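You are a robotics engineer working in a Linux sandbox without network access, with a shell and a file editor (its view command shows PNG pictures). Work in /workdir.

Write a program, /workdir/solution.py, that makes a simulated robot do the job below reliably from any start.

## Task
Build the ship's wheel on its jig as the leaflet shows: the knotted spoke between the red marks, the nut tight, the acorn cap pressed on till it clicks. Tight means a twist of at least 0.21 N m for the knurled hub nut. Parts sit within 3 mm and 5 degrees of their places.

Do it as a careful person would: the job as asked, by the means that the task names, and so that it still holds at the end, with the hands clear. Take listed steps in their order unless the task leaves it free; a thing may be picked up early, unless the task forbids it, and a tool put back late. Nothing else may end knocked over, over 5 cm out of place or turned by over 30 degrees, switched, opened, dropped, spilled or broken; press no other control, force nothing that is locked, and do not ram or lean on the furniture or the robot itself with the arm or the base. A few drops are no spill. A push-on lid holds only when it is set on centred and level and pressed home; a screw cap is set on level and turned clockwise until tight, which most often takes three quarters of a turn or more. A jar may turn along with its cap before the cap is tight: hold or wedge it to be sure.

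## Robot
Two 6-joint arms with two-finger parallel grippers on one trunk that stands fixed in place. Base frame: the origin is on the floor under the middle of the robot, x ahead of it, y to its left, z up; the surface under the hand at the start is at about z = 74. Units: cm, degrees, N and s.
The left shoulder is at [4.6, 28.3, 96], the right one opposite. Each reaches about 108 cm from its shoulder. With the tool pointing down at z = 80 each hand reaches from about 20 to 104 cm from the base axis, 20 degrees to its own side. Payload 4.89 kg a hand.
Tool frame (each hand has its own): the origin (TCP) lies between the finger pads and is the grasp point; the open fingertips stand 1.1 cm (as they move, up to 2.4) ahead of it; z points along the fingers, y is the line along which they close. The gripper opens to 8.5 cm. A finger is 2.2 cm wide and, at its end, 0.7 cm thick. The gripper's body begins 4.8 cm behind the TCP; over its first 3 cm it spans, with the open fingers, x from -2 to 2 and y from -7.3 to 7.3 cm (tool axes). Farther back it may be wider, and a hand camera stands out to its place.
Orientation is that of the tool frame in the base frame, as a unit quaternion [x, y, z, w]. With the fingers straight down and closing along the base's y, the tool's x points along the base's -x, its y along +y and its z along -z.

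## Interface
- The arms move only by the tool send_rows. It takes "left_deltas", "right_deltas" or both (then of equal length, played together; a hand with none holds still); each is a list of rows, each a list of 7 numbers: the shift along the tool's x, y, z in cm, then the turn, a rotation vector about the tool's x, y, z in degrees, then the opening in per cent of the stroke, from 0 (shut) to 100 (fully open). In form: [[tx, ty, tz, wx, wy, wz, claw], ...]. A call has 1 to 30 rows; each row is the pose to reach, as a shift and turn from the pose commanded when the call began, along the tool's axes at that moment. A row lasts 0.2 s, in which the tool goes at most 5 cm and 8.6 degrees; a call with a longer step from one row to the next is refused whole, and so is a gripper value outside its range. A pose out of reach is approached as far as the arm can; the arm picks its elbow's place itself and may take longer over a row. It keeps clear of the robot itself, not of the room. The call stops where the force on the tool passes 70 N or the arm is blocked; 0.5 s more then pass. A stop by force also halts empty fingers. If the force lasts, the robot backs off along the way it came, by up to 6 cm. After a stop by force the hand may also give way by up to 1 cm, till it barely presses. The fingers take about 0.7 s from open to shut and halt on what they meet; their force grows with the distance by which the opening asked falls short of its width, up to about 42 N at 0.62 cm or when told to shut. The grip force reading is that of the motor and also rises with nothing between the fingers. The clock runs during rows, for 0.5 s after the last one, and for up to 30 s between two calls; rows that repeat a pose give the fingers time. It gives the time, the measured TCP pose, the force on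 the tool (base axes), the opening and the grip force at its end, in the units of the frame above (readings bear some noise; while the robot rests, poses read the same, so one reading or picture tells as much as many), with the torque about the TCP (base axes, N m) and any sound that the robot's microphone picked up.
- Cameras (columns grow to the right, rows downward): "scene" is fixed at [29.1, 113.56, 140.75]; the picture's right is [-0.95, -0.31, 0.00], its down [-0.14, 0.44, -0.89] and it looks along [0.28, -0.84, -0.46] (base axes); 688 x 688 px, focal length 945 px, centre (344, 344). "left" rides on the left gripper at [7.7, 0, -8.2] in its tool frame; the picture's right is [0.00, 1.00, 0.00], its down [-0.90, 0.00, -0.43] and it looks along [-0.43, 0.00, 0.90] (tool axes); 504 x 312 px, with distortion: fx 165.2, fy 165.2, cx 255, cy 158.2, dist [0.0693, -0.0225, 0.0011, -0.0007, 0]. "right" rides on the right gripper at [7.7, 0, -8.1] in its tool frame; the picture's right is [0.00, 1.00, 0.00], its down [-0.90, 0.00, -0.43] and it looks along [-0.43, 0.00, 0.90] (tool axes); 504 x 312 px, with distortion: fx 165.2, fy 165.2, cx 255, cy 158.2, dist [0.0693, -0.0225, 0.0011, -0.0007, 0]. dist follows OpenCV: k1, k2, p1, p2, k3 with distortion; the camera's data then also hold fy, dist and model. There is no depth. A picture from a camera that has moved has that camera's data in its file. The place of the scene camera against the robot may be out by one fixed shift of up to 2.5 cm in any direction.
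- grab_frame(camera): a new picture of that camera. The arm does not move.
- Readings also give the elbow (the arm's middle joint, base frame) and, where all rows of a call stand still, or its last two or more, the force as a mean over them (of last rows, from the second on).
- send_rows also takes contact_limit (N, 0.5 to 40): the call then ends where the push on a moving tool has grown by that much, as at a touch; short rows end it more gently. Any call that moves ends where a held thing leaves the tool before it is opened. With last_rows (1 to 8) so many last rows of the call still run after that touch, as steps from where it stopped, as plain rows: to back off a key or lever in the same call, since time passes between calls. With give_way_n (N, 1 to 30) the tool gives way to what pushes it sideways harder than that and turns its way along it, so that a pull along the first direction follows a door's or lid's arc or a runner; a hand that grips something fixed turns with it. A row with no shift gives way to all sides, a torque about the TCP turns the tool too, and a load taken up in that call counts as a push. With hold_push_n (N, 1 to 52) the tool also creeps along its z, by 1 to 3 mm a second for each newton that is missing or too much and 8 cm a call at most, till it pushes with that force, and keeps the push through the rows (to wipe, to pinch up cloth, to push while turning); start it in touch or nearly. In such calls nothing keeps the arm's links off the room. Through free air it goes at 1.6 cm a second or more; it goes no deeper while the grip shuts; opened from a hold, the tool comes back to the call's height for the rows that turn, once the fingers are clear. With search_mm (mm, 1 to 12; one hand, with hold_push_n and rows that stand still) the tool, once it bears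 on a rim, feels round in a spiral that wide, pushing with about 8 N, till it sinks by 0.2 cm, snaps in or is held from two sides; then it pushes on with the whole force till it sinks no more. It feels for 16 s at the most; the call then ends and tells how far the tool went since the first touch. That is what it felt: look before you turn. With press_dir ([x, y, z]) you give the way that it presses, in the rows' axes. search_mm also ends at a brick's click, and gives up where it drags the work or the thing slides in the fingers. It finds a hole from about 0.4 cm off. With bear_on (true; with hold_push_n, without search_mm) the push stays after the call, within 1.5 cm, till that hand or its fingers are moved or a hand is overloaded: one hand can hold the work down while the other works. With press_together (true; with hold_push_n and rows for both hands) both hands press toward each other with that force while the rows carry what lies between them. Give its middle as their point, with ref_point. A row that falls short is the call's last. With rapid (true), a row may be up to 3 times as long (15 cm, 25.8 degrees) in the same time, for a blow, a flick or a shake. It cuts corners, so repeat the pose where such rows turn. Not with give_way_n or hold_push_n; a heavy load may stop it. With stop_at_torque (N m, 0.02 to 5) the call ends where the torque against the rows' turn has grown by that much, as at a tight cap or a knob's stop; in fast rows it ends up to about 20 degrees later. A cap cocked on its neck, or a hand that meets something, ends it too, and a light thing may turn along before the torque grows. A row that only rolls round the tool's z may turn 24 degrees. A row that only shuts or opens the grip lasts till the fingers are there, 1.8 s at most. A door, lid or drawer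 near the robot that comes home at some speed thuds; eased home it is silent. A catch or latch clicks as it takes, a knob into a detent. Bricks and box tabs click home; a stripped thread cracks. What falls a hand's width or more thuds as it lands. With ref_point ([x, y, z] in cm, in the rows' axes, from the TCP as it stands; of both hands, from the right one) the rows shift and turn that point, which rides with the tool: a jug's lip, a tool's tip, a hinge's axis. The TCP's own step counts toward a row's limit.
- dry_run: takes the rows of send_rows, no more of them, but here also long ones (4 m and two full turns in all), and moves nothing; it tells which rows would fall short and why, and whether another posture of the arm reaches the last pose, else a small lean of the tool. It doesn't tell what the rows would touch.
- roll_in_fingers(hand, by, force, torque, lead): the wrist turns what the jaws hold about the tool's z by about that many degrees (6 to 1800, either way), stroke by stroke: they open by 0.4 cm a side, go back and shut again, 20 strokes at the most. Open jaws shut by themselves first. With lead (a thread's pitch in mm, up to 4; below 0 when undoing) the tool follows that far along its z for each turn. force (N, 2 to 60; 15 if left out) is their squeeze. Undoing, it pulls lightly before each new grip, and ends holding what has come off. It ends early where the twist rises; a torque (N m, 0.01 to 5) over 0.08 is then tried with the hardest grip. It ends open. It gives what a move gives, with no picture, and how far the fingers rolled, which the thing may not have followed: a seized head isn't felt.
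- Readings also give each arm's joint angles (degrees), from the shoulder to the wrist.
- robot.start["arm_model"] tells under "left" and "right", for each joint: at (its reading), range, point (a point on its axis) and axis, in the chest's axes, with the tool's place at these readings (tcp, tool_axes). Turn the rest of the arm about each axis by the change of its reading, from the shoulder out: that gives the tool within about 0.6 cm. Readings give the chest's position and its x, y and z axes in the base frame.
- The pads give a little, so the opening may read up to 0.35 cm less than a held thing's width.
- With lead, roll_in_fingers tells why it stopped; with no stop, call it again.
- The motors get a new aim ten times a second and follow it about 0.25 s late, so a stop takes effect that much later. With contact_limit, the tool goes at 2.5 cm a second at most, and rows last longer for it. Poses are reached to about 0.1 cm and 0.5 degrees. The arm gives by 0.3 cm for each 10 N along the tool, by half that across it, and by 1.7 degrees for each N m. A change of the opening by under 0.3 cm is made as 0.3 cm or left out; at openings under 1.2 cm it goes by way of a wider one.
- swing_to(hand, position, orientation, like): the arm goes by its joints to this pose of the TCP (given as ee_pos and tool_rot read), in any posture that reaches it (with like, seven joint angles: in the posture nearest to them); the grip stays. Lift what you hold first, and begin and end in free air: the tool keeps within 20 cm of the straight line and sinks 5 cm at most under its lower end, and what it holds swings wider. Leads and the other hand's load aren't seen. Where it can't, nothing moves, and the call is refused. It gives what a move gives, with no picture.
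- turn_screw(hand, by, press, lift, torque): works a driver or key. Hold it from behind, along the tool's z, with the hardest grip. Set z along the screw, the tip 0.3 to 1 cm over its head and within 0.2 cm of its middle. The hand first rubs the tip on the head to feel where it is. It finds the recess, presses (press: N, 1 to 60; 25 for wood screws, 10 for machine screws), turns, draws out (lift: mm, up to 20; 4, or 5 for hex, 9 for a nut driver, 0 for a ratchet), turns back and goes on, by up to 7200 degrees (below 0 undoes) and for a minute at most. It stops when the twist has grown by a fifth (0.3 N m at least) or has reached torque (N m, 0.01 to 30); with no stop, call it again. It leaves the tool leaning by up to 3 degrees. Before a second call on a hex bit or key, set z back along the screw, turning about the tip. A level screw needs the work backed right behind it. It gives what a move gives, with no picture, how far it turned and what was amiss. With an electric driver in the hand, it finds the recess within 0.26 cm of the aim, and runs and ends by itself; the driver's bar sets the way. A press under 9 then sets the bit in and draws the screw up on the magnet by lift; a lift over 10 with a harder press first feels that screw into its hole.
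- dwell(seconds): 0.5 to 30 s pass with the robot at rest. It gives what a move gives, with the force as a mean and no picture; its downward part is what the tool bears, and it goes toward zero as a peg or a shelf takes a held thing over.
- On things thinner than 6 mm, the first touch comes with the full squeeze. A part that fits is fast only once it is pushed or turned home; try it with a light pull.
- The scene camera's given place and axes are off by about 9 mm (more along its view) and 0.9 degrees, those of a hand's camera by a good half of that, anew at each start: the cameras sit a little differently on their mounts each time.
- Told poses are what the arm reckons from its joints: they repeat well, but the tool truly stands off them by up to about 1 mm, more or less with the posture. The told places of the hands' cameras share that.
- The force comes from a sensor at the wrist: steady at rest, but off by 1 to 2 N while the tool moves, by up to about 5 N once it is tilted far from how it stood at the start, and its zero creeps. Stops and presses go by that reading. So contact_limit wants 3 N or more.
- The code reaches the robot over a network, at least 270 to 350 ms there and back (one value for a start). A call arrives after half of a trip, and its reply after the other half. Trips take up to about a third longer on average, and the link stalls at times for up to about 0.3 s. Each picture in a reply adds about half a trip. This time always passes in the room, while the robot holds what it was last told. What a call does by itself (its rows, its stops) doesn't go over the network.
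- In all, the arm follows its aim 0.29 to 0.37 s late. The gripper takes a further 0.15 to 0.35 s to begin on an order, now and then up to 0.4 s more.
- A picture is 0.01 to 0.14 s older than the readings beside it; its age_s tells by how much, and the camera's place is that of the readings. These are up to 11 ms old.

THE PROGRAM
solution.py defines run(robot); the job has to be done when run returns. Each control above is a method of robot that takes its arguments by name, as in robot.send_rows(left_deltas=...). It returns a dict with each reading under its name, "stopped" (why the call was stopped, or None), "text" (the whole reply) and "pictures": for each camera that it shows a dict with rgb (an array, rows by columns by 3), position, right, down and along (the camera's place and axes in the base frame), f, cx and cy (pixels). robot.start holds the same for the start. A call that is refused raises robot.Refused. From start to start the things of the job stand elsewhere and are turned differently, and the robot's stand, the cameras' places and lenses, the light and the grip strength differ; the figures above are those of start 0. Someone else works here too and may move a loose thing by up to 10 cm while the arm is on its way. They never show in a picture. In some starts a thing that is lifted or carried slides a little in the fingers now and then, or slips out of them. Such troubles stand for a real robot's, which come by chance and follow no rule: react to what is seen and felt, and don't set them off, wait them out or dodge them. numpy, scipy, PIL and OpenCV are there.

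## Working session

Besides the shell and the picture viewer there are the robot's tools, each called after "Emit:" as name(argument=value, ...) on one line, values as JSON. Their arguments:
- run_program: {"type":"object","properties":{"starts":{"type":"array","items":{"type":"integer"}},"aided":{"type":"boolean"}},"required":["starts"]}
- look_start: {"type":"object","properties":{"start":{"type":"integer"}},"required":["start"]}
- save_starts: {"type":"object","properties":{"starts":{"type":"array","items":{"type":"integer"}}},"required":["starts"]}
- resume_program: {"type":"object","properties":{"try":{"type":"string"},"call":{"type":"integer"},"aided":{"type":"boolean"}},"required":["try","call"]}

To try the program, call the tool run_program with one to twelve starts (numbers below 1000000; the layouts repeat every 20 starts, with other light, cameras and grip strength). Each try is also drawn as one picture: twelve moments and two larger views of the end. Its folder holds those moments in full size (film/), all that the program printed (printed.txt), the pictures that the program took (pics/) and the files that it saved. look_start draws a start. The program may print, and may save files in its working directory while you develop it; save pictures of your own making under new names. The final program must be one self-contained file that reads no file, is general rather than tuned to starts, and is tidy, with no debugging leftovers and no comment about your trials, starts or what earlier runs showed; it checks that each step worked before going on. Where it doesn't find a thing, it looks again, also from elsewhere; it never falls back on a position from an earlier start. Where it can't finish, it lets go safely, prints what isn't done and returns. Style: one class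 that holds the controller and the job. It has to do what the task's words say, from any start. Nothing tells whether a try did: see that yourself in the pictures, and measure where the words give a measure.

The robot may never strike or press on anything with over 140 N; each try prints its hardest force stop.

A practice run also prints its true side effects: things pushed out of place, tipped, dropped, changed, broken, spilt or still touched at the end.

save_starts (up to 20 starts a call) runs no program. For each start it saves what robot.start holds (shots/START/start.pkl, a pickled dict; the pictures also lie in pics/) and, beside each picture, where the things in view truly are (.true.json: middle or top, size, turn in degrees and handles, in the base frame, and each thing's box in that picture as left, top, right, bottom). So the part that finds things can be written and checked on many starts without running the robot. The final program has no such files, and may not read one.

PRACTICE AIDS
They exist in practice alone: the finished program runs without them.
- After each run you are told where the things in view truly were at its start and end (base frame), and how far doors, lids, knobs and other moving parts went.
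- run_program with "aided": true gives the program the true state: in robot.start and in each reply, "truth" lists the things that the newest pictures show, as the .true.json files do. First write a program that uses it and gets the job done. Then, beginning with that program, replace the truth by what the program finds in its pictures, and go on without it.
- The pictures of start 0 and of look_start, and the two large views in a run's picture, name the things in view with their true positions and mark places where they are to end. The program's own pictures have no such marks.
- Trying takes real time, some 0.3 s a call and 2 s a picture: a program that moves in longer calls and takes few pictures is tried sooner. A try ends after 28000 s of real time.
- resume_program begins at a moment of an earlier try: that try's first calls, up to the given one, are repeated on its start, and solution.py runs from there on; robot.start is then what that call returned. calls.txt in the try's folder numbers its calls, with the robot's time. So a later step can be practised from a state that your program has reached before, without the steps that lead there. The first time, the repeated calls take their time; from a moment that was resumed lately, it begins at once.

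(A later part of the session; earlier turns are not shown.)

```bash
cd /workdir/dev && wc -l p1*.py p2*.py p3*.py p4*.py && ls && cat build.py && cat fn.sh && cat two.sh
```

```text
  287 p1_shapes.py
  598 p2_vision.py
  139 p3_room.py
  652 p4_job.py
 1676 total
__pycache__
ba.py
base.py
build.py
devwrap.py
drops.py
dv.py
e1.py
e10.py
e2.py
e3.py
e4.py
e5.py
e6.py
e7.py
e8.py
e9.py
ed.py
edrop.py
efull.py
egrip.py
eres.py
eslip.py
events.py
fn.sh
geo.py
harvest.py
harvest2.py
m1.py
m2.py
m3.py
m4.py
m5.py
old.py
old_p4_v1.txt
p1_shapes.py
p2_vision.py
p3_room.py
p4_job.py
r25.sh
reach.py
summ.sh
t1.py
t10.py
t11.py
t12.py
t13.py
t14.py
t15.py
t16.py
t17.py
t18.py
t19.py
t2.py
t20.py
t21.py
t22.py
t23.py
t24.py
t25.py
t26.py
t27.py
t28.py
t29.py
t3.py
t30.py
t31.py
t32.py
t33.py
t34.py
t35.py
t36.py
t37.py
t4.py
t5.py
t6.py
t7.py
t8.py
t9.py
two.sh
xlib.py
import sys,glob
src=''.join(open(f).read() for f in sorted(glob.glob('/workdir/dev/p[0-9]_*.py')))
if len(sys.argv)>1:
    src+="\nTRACE='plan pick fit_held sight_jig line_up lower sits seat way_out hand_eye find_jig find_stray tip_over lay_down set_aside draw_out press_home'.split()+%r\n"%sys.argv[2:]+open('/workdir/dev/devwrap.py').read()+open(sys.argv[1]).read()
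open('/workdir/solution.py','w').write(src); compile(src,'solution.py','exec')
res () 
{ 
    ( echo "RESUME=('$1',$2); MOVES=$3";
    cat eres.py ) > ../tmp/er.py;
    python3 build.py ../tmp/er.py
}
export OMP_NUM_THREADS=1; f=$1; shift; (timeout 1700 python3 $f 0 "$@" > ../tmp/a.txt 2>&1 & timeout 1700 python3 $f 1 "$@" > ../tmp/b.txt 2>&1; wait); cat ../tmp/a.txt ../tmp/b.txt
```

```bash
cd /workdir/dev && python3 build.py && wc /workdir/solution.py && sed -n 1,420p /workdir/solution.py
```

```text
 1676 11109 89456 /workdir/solution.py
"""Builds the ship's wheel on its jig, in the order of the leaflet.

Each part is found by fitting its known edges to the hand cameras' pictures, is measured again in
the fingers right over its place, is lowered by feel, and is looked at once more after release.
Lengths are in cm, angles in degrees, poses are 4 x 4 matrices in the base frame.
"""
from contextlib import suppress
from itertools import product
from types import SimpleNamespace

import cv2
import numpy as np
from numpy.linalg import inv, norm
from scipy.optimize import least_squares, linear_sum_assignment
from scipy.spatial import ConvexHull, cKDTree
from scipy.spatial.transform import Rotation

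HANDS = ("left", "right")
TABLE = 74.0            # rough height of the work top
TRAY = 1.2              # the tray's mat above the work top
JIG_HEIGHT = 1.4        # the jig's face above the mat
JIG_RADIUS = 13.5
SEAT = 0.8              # undersides of spokes and rim pieces above the jig's face
PLATE_SEAT = 2.6        # underside of the hub plate above the jig's face
STUD_TOP = 6.55
THREAD = 0.75           # the nut meets the thread this far above the plate
PITCH_MM = 1.25
NUT_TORQUE = 0.28       # N m; the job asks for 0.21 at least
STROKE = 8.5            # the gripper's full opening
MOST_INWARD = 38        # an arm that swings farther across would near the parked one
FINGER_TIP = 2.4        # nearly shut fingertips ahead of the TCP


# ---------------------------------------------------------------- poses

def frame(position=(0, 0, 0), yaw=0.0, pitch=0.0, roll=0.0):
    angles = np.radians([yaw, pitch, roll])
    (cy, cp, cr), (sy, sp, sr) = np.cos(angles), np.sin(angles)
    return np.array([[cy * cp, cy * sp * sr - sy * cr, cy * sp * cr + sy * sr, position[0]],
                     [sy * cp, sy * sp * sr + cy * cr, sy * sp * cr - cy * sr, position[1]],
                     [-sp, cp * sr, cp * cr, position[2]], [0, 0, 0, 1]])


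def from_twist(twist):
    """The pose given by a shift and a rotation vector."""
    pose = np.eye(4)
    pose[:3, :3] = Rotation.from_rotvec(twist[3:6], degrees=True).as_matrix()
    pose[:3, 3] = twist[:3]
    return pose


def to_twist(pose):
    return np.r_[pose[:3, 3], Rotation.from_matrix(pose[:3, :3]).as_rotvec(degrees=True)]


def carry(pose, points):
    return np.asarray(points, float) @ pose[:3, :3].T + pose[:3, 3]


def raised(pose, height):
    return frame((0, 0, height)) @ pose


def heading(pose):
    """The turn about the vertical, taken from the y axis, which stays level when a tool tilts."""
    return np.degrees(np.arctan2(-pose[0, 1], pose[1, 1]))


def lean(pose):
    return np.degrees(np.arccos(np.clip(pose[2, 2], -1, 1)))


def wrap(angle):
    return (angle + 180.0) % 360.0 - 180.0


def polar(radius, angle, height=0.0):
    return np.array([radius * np.cos(np.radians(angle)), radius * np.sin(np.radians(angle)), height])


def beyond(bounds, places):
    """How far places lie outside a convex outline."""
    return (places @ bounds[:, :2].T + bounds[:, 2]).max(-1)


DOWN = frame(pitch=180)


# ---------------------------------------------------------------- shapes of the parts
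# edges: rows of a point and a tangent.  turned: outlines of round bodies, which depend on the eye.
# solids: convex bodies, each as ten bounding planes, that hide what lies behind them.

def line(a, b, count):
    a, b = np.array(a, float), np.array(b, float)
    along = (np.arange(count)[:, None] + 1.0) / (count + 1.0)
    return np.hstack([a + (b - a) * along, np.tile((b - a) / norm(b - a), (count, 1))])


def outline(corners, spacing):
    pairs = zip(corners, corners[1:] + corners[:1])
    return np.vstack([line(a, b, max(1, round(norm(np.subtract(a, b)) / spacing))) for a, b in pairs])


def arc(radius, height, count, start=0.0, end=360.0, centre=0.0):
    angles = start + (end - start) * (np.arange(count) + 0.5) / count
    return np.array([np.r_[polar(radius, a, height) + (centre, 0, 0), polar(1, a + 90)] for a in angles])


def prism_edges(profile, half_width, spacing):
    """Edges of a profile in the xz plane that is drawn out along y."""
    sides = [outline([(x, y, z) for x, z in profile], spacing) for y in (-half_width, half_width)]
    count = max(1, round(2 * half_width / spacing))
    return np.vstack(sides + [line((x, -half_width, z), (x, half_width, z), count) for x, z in profile])


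def block(low, high):
    planes = np.c_[np.vstack([np.eye(3), -np.eye(3)]), np.r_[high, np.negative(low)] - 0.03]
    return np.vstack([planes, planes[:4]])


def post(radius, bottom, top, centre=0.0):
    sides = [np.r_[polar(1, a), 0.92 * radius + centre * polar(1, a)[0]] for a in range(0, 360, 45)]
    return np.array(sides + [[0, 0, 1, top - 0.03], [0, 0, -1, -bottom - 0.03]])


def turned(origin, axis, stations, radii):
    radii = np.broadcast_to(radii, len(stations)).astype(float)
    return np.array(origin, float), np.array(axis, float), np.c_[stations, radii, np.gradient(radii, stations)]


def shape(edges, solids, round_bodies=()):
    return SimpleNamespace(edges=np.vstack(edges), solids=np.array(solids), turned=list(round_bodies))


def moved_solids(solids, pose):
    normals = solids[..., :3] @ pose[:3, :3].T
    return np.concatenate([normals, (solids[..., 3] + normals @ pose[:3, 3])[..., None]], -1)


def moved(body, pose):
    turn = pose[:3, :3]
    return shape([np.hstack([carry(pose, body.edges[:, :3]), body.edges[:, 3:] @ turn.T])],
                 moved_solids(body.solids, pose),
                 [(carry(pose, origin), turn @ axis, profile) for origin, axis, profile in body.turned])


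def joined(bodies):
    return shape([b.edges for b in bodies], np.vstack([b.solids for b in bodies]),
                 [t for b in bodies for t in b.turned])


def jig_shape():
    """Origin on the hub's axis at the jig's face, x toward the red marks."""
    fork = [(-1.78, 0), (1.78, 0), (1.78, 1.35), (1.06, 1.35), (1.06, 0.78), (-1.06, 0.78), (-1.06, 1.35), (-1.78, 1.35)]
    cradle = moved(shape([prism_edges(fork, 0.49, 0.7)],
                         [block((-1.78, -0.49, 0), (1.78, 0.49, 0.78)), block((1.06, -0.49, 0), (1.78, 0.49, 1.35)),
                          block((-1.78, -0.49, 0), (-1.06, 0.49, 1.35))]), frame((12.57, 0, 0), 90))
    pin = shape([np.zeros((0, 6))], [post(0.28, 0, 2.2, 3.4)], [turned((3.4, 0, 0), (0, 0, 1), [1.1, 1.4, 1.7], 0.28)])
    marks = [outline([(5.2, -1.55, 0), (7.77, 0, 0), (5.2, 1.55, 0)], 0.4)]
    marks += [outline([(11.88, 1.91 * s, 0), (12.89, 1.91 * s, 0), (12.89, 4.0 * s, 0), (11.88, 4.0 * s, 0)], 0.4)
              for s in (-1, 1)]
    disc = shape([arc(JIG_RADIUS, 0, 160), arc(4.37, 0.72, 48), arc(4.39, 0, 48), arc(2.05, 2.41, 24)] + marks,
                 [post(JIG_RADIUS, -JIG_HEIGHT, 0), post(4.37, 0, 0.72), post(2.05, 0, 2.41), post(0.43, 0, STUD_TOP)],
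                 [turned((0, 0, 0), (0, 0, 1), np.linspace(3.0, 6.2, 9), 0.39)])
    return joined([disc] + [moved(b, frame(yaw=a)) for a in range(0, 360, 45) for b in (cradle, pin)])


def spoke_shape(knotted):
    """As it lies on the wheel: origin on the hub's axis, level with the underside, x toward the handle."""
    notched = [(8.39, 0.05), (13.24, 0.05), (13.24, 1.8), (11.83, 1.8), (11.83, 0.91), (9.3, 0.91), (9.3, 1.8), (8.39, 1.8)]
    root = [(2.3, 0.05), (4.57, 0.05), (4.57, 1.8), (2.3, 1.8)]
    bodies = [turned((0, 0, 0.92), (1, 0, 0), [6.0, 6.4, 6.8, 7.2, 7.6], [0.70, 0.775, 0.775, 0.695, 0.615])]
    if not knotted:
        bodies.append(turned((0, 0, 0.92), (1, 0, 0), [13.7, 14.2, 14.8, 15.4, 16.0, 16.5, 17.0],
                             [0.54, 0.57, 0.66, 0.77, 0.83, 0.81, 0.675]))
    return shape([prism_edges(notched, 0.99, 0.45), prism_edges(root, 0.775, 0.45)]
                 + [arc(0.325, z, 16, centre=3.4) for z in (0, 1.8)],
                 [block((2.3, -0.775, 0), (4.57, 0.775, 1.8)), block((8.39, -0.99, 0), (13.24, 0.99, 0.91)),
                  block((8.39, -0.99, 0), (9.3, 0.99, 1.8)), block((11.83, -0.99, 0), (13.24, 0.99, 1.8)),
                  block((4.5, -0.45, 0.45), (8.4, 0.45, 1.4)), block((13.2, -0.45, 0.45), (17.4, 0.45, 1.4))], bodies)


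def rim_shape():
    """As it lies on the wheel: origin on the hub's axis, level with the underside, x through its middle."""
    inner, outer, lap, top, joint, shoulder = 9.39, 11.75, 0.95, 2.16, 0.09, 1.09

    def end(radius, setback):
        return 22.5 - np.degrees(np.arcsin(setback / radius))

    edges = [arc(r, top, 12, -21, 21) for r in (10.34, 10.85)]
    for r in (inner, outer):
        far, near = end(r, joint), end(r, shoulder)
        edges += [arc(r, top, 18, -far, far), arc(r, 0.05, 10, -near, near)]
        for s in (-1, 1):
            edges += [arc(r, lap, 2, s * near, s * far), line(polar(r, s * far, lap), polar(r, s * far, top), 3),
                      line(polar(r, s * near, 0), polar(r, s * near, lap), 2)]
    for s, (setback, z) in product((-1, 1), ((joint, top), (joint, lap), (shoulder, 0.05))):
        edges.append(line(polar(inner, s * end(inner, setback), z), polar(outer, s * end(outer, setback), z), 6))
    solids = []
    for bottom, setback in ((lap, joint), (0, shoulder)):
        for a in (-16.9, -5.6, 5.6, 16.9):
            slab = moved_solids(block((inner + 0.02, -1.3, bottom), (outer - 0.08, 1.3, top)), frame(yaw=a))
            slab[6:8] = [np.r_[polar(1, s * 112.5), -setback - 0.03] for s in (-1, 1)]
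            solids.append(slab)
    return shape(edges, solids)


def plate_shape():
    return shape([arc(4.19, 0.31, 56), arc(4.19, 0.08, 32), arc(1.45, 1.42, 24), arc(1.45, 0.34, 16), arc(0.515, 1.42, 16)],
                 [post(4.19, 0, 0.31), post(1.45, 0, 1.42)], [turned((0, 0, 0), (0, 0, 1), [0.6, 0.9, 1.2], 1.45)])


def nut_shape():
    return shape([arc(1.65, 1.2, 40), arc(1.65, 0.05, 32), arc(0.41, 1.2, 20)], [post(1.65, 0, 1.2)],
                 [turned((0, 0, 0), (0, 0, 1), [0.3, 0.6, 0.9], 1.68)])


def cap_shape():
    """The dome is a ball: a turned body without an axis of its own."""
    return shape([arc(0.88, 0.05, 24)], [post(0.88, 0, 1.3), post(0.6, 1.2, 1.85)],
                 [turned((0, 0, 0), (0, 0, 1), [0.3, 0.55, 0.8, 1.05], 0.88), turned((0, 0, 1.27), (0, 0, 0), [0, 1], 0.88)])


def gripper_solids(width):
    """What the fingers and their links hide, in the tool frame."""
    half, tip = width / 2, FINGER_TIP + 0.15 - 1.3 * (width / STROKE) ** 3
    finger = [((-1.2, half - 0.08, -3), (1.2, half + 0.85, tip)), ((-1.3, half + 0.3, -4), (1.3, half + 1.6, tip - 2.0)),
              ((-1.5, min(half, 0.5 * half + 0.6), -12), (1.5, 8, tip - 4.3))]
    return np.array([block(low, high) for low, high in finger] + [block((-1.9, -4, -12), (1.9, 4, -4.9))]
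                    + [block((a, -e, c), (d, -b, f)) for (a, b, c), (d, e, f) in finger])


def surface_points(body):
    rings = [origin + station * axis + radius * out for origin, axis, profile in body.turned
             for station, radius, _ in profile for out in np.vstack([np.eye(3), -np.eye(3)]) if out @ axis == 0]
    return np.vstack([body.edges[:, :3]] + rings)


def filling(solids, low, high, step):
    """The points of a grid that lie inside these solids."""
    points = np.stack(np.meshgrid(*(np.arange(a, b, step) for a, b in zip(low, high))), -1).reshape(-1, 3)
    return points[np.any([(points @ planes[:, :3].T <= planes[:, 3]).all(1) for planes in solids], 0)]


def grip_site(position, width, height, yaw=0):
    """A cross-section at which a part can be held; its x axis runs along the part."""
    return SimpleNamespace(pose=frame(position, yaw), size=(width, height), is_round=width == height)


def part_kind(body, stuff, length, height, middle, sites, hover, least_match=0.5):
    """sites: the first is the one to seat it by.  hover: the height over its seat at which it is clear of the jig."""
    inner = filling(body.solids, (-4.4, -4.6, 0.1), (18, 4.7, 2.2), 0.2)
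    telltale = inner[norm(inner - (0, 0, height), axis=1) < 0.35] if stuff == "steel" else inner
    return SimpleNamespace(shape=body, stuff=stuff, filling=inner, telltale=telltale, points=surface_points(body),
                           length=length, height=height,
                           middle=np.array([middle, 0, height / 2]), sites=sites, hover=hover,
                           least_match=least_match, is_round=middle == 0)


JIG = jig_shape()
JIG_POINTS = np.vstack([surface_points(JIG), arc(0.4, STUD_TOP, 6)[:, :3]]
                       + [arc(r, 0, int(6 * r))[:, :3] for r in range(5, 13)])
HUB_FILLING = filling(JIG.solids[1:3], (-5, -5, 0), (5, 5, 3), 0.2)
STUD_FILLING = filling(JIG.solids[3:4], (-0.6, -0.6, 2.4), (0.6, 0.6, STUD_TOP), 0.2)
SPOKE_SITES = [grip_site((x, 0, 0.9), width, height) for x, width, height
               in ((9.5, 2.0, 1.8), (12.3, 2.0, 1.8), (6.7, 1.55, 1.55), (3.4, 1.55, 1.8), (15.9, 1.66, 1.66))]
RIM_SITES = [grip_site(polar(10.55, a, 1.1), 2.5, 2.2, a + 90) for a in (0, -7, 7, -14, 14)]
KINDS = {
    "king spoke": part_kind(spoke_shape(True), "wood", 15.4, 1.8, 9.9, SPOKE_SITES[:4], 2.5, least_match=0.42),
    "spoke": part_kind(spoke_shape(False), "wood", 15.2, 1.8, 9.9, SPOKE_SITES, 2.5),
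    "rim piece": part_kind(rim_shape(), "wood", 9.0, 2.2, 10.25, RIM_SITES, 3.0),
    "hub plate": part_kind(plate_shape(), "brass", 8.4, 1.42, 0, [grip_site((0, 0, 0.86), 2.9, 1.12)], 4.9),
    "nut": part_kind(nut_shape(), "steel", 3.4, 1.2, 0, [grip_site((0, 0, 0.6), 3.3, 1.2)], 3.5, least_match=0.42),
    "cap": part_kind(cap_shape(), "brass", 1.8, 2.15, 0, [grip_site((0, 0, 1.175), 1.8, 1.95)], 2.0),
}
KINDS["spoke"].points = KINDS["king spoke"].points = np.vstack([KINDS["spoke"].points, (17.6, 0, 0.9), (5.3, 0, 1.5)])

# The leaflet's steps: a part's name and its seats in the jig's frame.
STEPS = [
    ("king spoke", [frame((0, 0, SEAT))]),
    ("spoke", [frame((0, 0, SEAT), yaw) for yaw in range(45, 360, 45)]),
    ("rim piece", [frame((0, 0, SEAT), yaw + 22.5) for yaw in range(0, 360, 90)]),
    ("rim piece", [frame((0, 0, SEAT), yaw + 67.5) for yaw in range(0, 360, 90)]),
    ("hub plate", [frame((0, 0, PLATE_SEAT))]),
    ("nut", [frame((0, 0, PLATE_SEAT + 1.3))]),
    ("cap", [frame((0, 0, STUD_TOP - 1.2))]),
]


# ---------------------------------------------------------------- fitting shapes to pictures

def told_pose(picture):
    u, _, vt = np.linalg.svd(np.column_stack([picture["right"], picture["down"], picture["along"]]))
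    pose = np.eye(4)
    pose[:3, :3] = u @ vt
    pose[:3, 3] = picture["position"]
    return pose


def edge_channels(rgb):
    """Brightness and two colour differences, on a scale that brings out what lies in shadow."""
    red, green, blue = np.moveaxis(183 * ((rgb + 6) / 116) ** 0.6, 2, 0)
    return np.dstack([(red + green + blue) / 3, 1.6 * (red - green), green - blue]).astype(np.float32)


def make_view(picture, correction, mount, width):
    """A hand camera's picture with its corrected pose and the channels that edges are sought in."""
    told = told_pose(picture)
    rgb = np.array(picture["rgb"], np.float32)
    rgb *= 110.0 / max(np.percentile(rgb[:200].mean(2), 70), 20.0)
    tool = told @ inv(mount)
    return SimpleNamespace(told=told, pose=told @ correction, tool=tool, rgb=rgb, channels=edge_channels(rgb),
                           dist=np.array(picture.get("dist", np.zeros(5)), float),
                           focal=np.array([picture["f"], picture.get("fy", picture["f"])]),
                           centre=np.array([picture["cx"], picture["cy"]]) - 0.5,
                           fingers=moved_solids(gripper_solids(width), tool))


def project(view, points):
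    """Pixels of points; what is behind the camera or far off its axis lands outside the picture."""
    local = (points - view.pose[:3, 3]) @ view.pose[:3, :3]
    depth = np.maximum(local[..., 2], 1e-3)
    x, y = local[..., 0] / depth, local[..., 1] / depth
    k1, k2, p1, p2, k3 = view.dist
    r2 = np.minimum(x * x + y * y, 2.8)
    radial = 1 + r2 * (k1 + r2 * (k2 + r2 * k3))
    pixels = np.stack([x * radial + 2 * p1 * x * y + p2 * (r2 + 2 * x * x),
                       y * radial + 2 * p2 * x * y + p1 * (r2 + 2 * y * y)], -1) * view.focal + view.centre
    return np.where((r2 < 2.8)[..., None], pixels, -50.0)


def inside(view, pixels, margin=4):
    return np.all((pixels > margin) & (pixels < np.array(view.rgb.shape[1::-1]) - 1 - margin), -1)


def sample(image, pixels, mode=cv2.INTER_LINEAR):
    pixels = np.asarray(pixels, np.float32)
    return cv2.remap(image, pixels[..., 0], pixels[..., 1], mode, borderMode=cv2.BORDER_REPLICATE)


def hidden(points, eye, solids):
    covered = np.zeros(len(points), bool)
    for first in range(0, len(solids), 16):
        planes = solids[first:first + 16]
        normals = planes[..., :3].reshape(-1, 3).T
        room = planes[..., 3].ravel() - points @ normals
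        rate = (eye - points) @ normals
        rate[np.abs(rate) < 1e-9] = 1e-9
        at, rate = (room / rate).reshape(len(points), len(planes), 10), rate.reshape(len(points), len(planes), 10)
        covered |= (np.where(rate < 0, at, 0).max(2) < np.where(rate > 0, at, 1).min(2)).any(1)
    return covered


def contour(origin, axis, profile, eye):
    """Where the lines of sight graze a turned body."""
    station, radius, slope = profile.T
    ball = not axis.any()
    height = (eye - origin) @ axis
    toward = eye - origin - height * axis
    distance = norm(toward) + 1e-9
    toward = toward / distance
    side = np.cross((0, 0, 1) if ball else axis, toward) + 1e-9
    side /= norm(side)
    if ball:
        up, sine = np.cross(toward, side), radius[0] / distance
        a = np.linspace(0.1, np.pi - 0.1, 16)[:, None]
        ring = sine * toward + np.sqrt(1 - sine * sine) * (np.cos(a) * side + np.sin(a) * up)
        return np.hstack([origin + radius[0] * ring, np.cos(a) * up - np.sin(a) * side])
    cosine = (radius + slope * (height - station)) / distance
    rows = []
    for sign in (-1, 1):
        out = cosine[:, None] * toward + sign * np.sqrt(np.maximum(1 - cosine ** 2, 0))[:, None] * side
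        rows.append(np.hstack([origin + station[:, None] * axis + radius[:, None] * out,
                               axis + slope[:, None] * out])[np.abs(cosine) < 1])
    return np.vstack(rows)


def visible_edges(view, body, pose, blockers=()):
    """The edge samples of a body, in its own frame, that this view can show."""
    to_body = inv(pose)
    eye = carry(to_body, view.pose[:3, 3])
    edges = np.vstack([body.edges] + [contour(*t, eye) for t in body.turned])
    edges = edges[inside(view, project(view, carry(pose, edges[:, :3])))]
    for solids in [body.solids] + [moved_solids(s, to_body) for s in (view.fingers, *blockers)]:
        edges = edges[~hidden(edges[:, :3], eye, solids)]
    return edges


def pixel_normals(view, points, tangents):
    pixels = project(view, points)
    along = project(view, points + 0.01 * tangents) - pixels
    along /= norm(along, axis=-1, keepdims=True) + 1e-12
    return pixels, np.stack([-along[..., 1], along[..., 0]], -1)


def nearest_edges(view, pixels, normals, reach):
    """For each pixel, the offset along its normal of the likeliest edge, and how clear that edge is."""
    count = 2 * int(np.ceil(2.2 * reach + 1.5))
    steps = 0.5 * np.arange(-count, count + 1)
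    across = pixels[:, None] + steps[:, None] * normals[:, None]
    along = (normals[:, ::-1] * (1, -1))[:, None]
    values = sum(sample(view.channels, across + k * along, cv2.INTER_CUBIC) for k in (-1, 0, 1)) / 3
    slope = norm(values[:, 3:] + values[:, 2:-1] - values[:, 1:-2] - values[:, :-3], axis=2) / 2
    steps = (steps[3:] + steps[:-3]) / 2
    peak = (slope[:, 1:-1] >= slope[:, 2:]) & (slope[:, 1:-1] > slope[:, :-2])
    merit = np.sqrt(slope[:, 1:-1]) * peak * np.exp(-0.5 * (steps[1:-1] / reach) ** 2)
    row, best = np.arange(len(pixels)), merit.argmax(1) + 1
    before, top, after = slope[row, best - 1], slope[row, best], slope[row, best + 1]
    between = np.clip(0.5 * (before - after) / np.minimum(before - 2 * top + after, -1e-6), -0.5, 0.5)
    return steps[best] + 0.5 * between, np.clip((top - 5) / 15, 0, 1) * (merit.max(1) > 0)


def edge_errors(view, body, pose, pivot, blockers, reach):
    """For each visible edge sample: its rate in pixels by each part of a twist, its offset, clarity and normal."""
    edges = visible_edges(view, body, pose, blockers)
    if len(edges) < 4:
        return np.zeros((0, 10))
    points = carry(pose, edges[:, :3])
    pixels, normals = pixel_normals(view, points, edges[:, 3:] @ pose[:3, :3].T)
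    pull = np.column_stack([((project(view, points + 1e-3 * axis) - pixels) * normals).sum(1) / 1e-3
```

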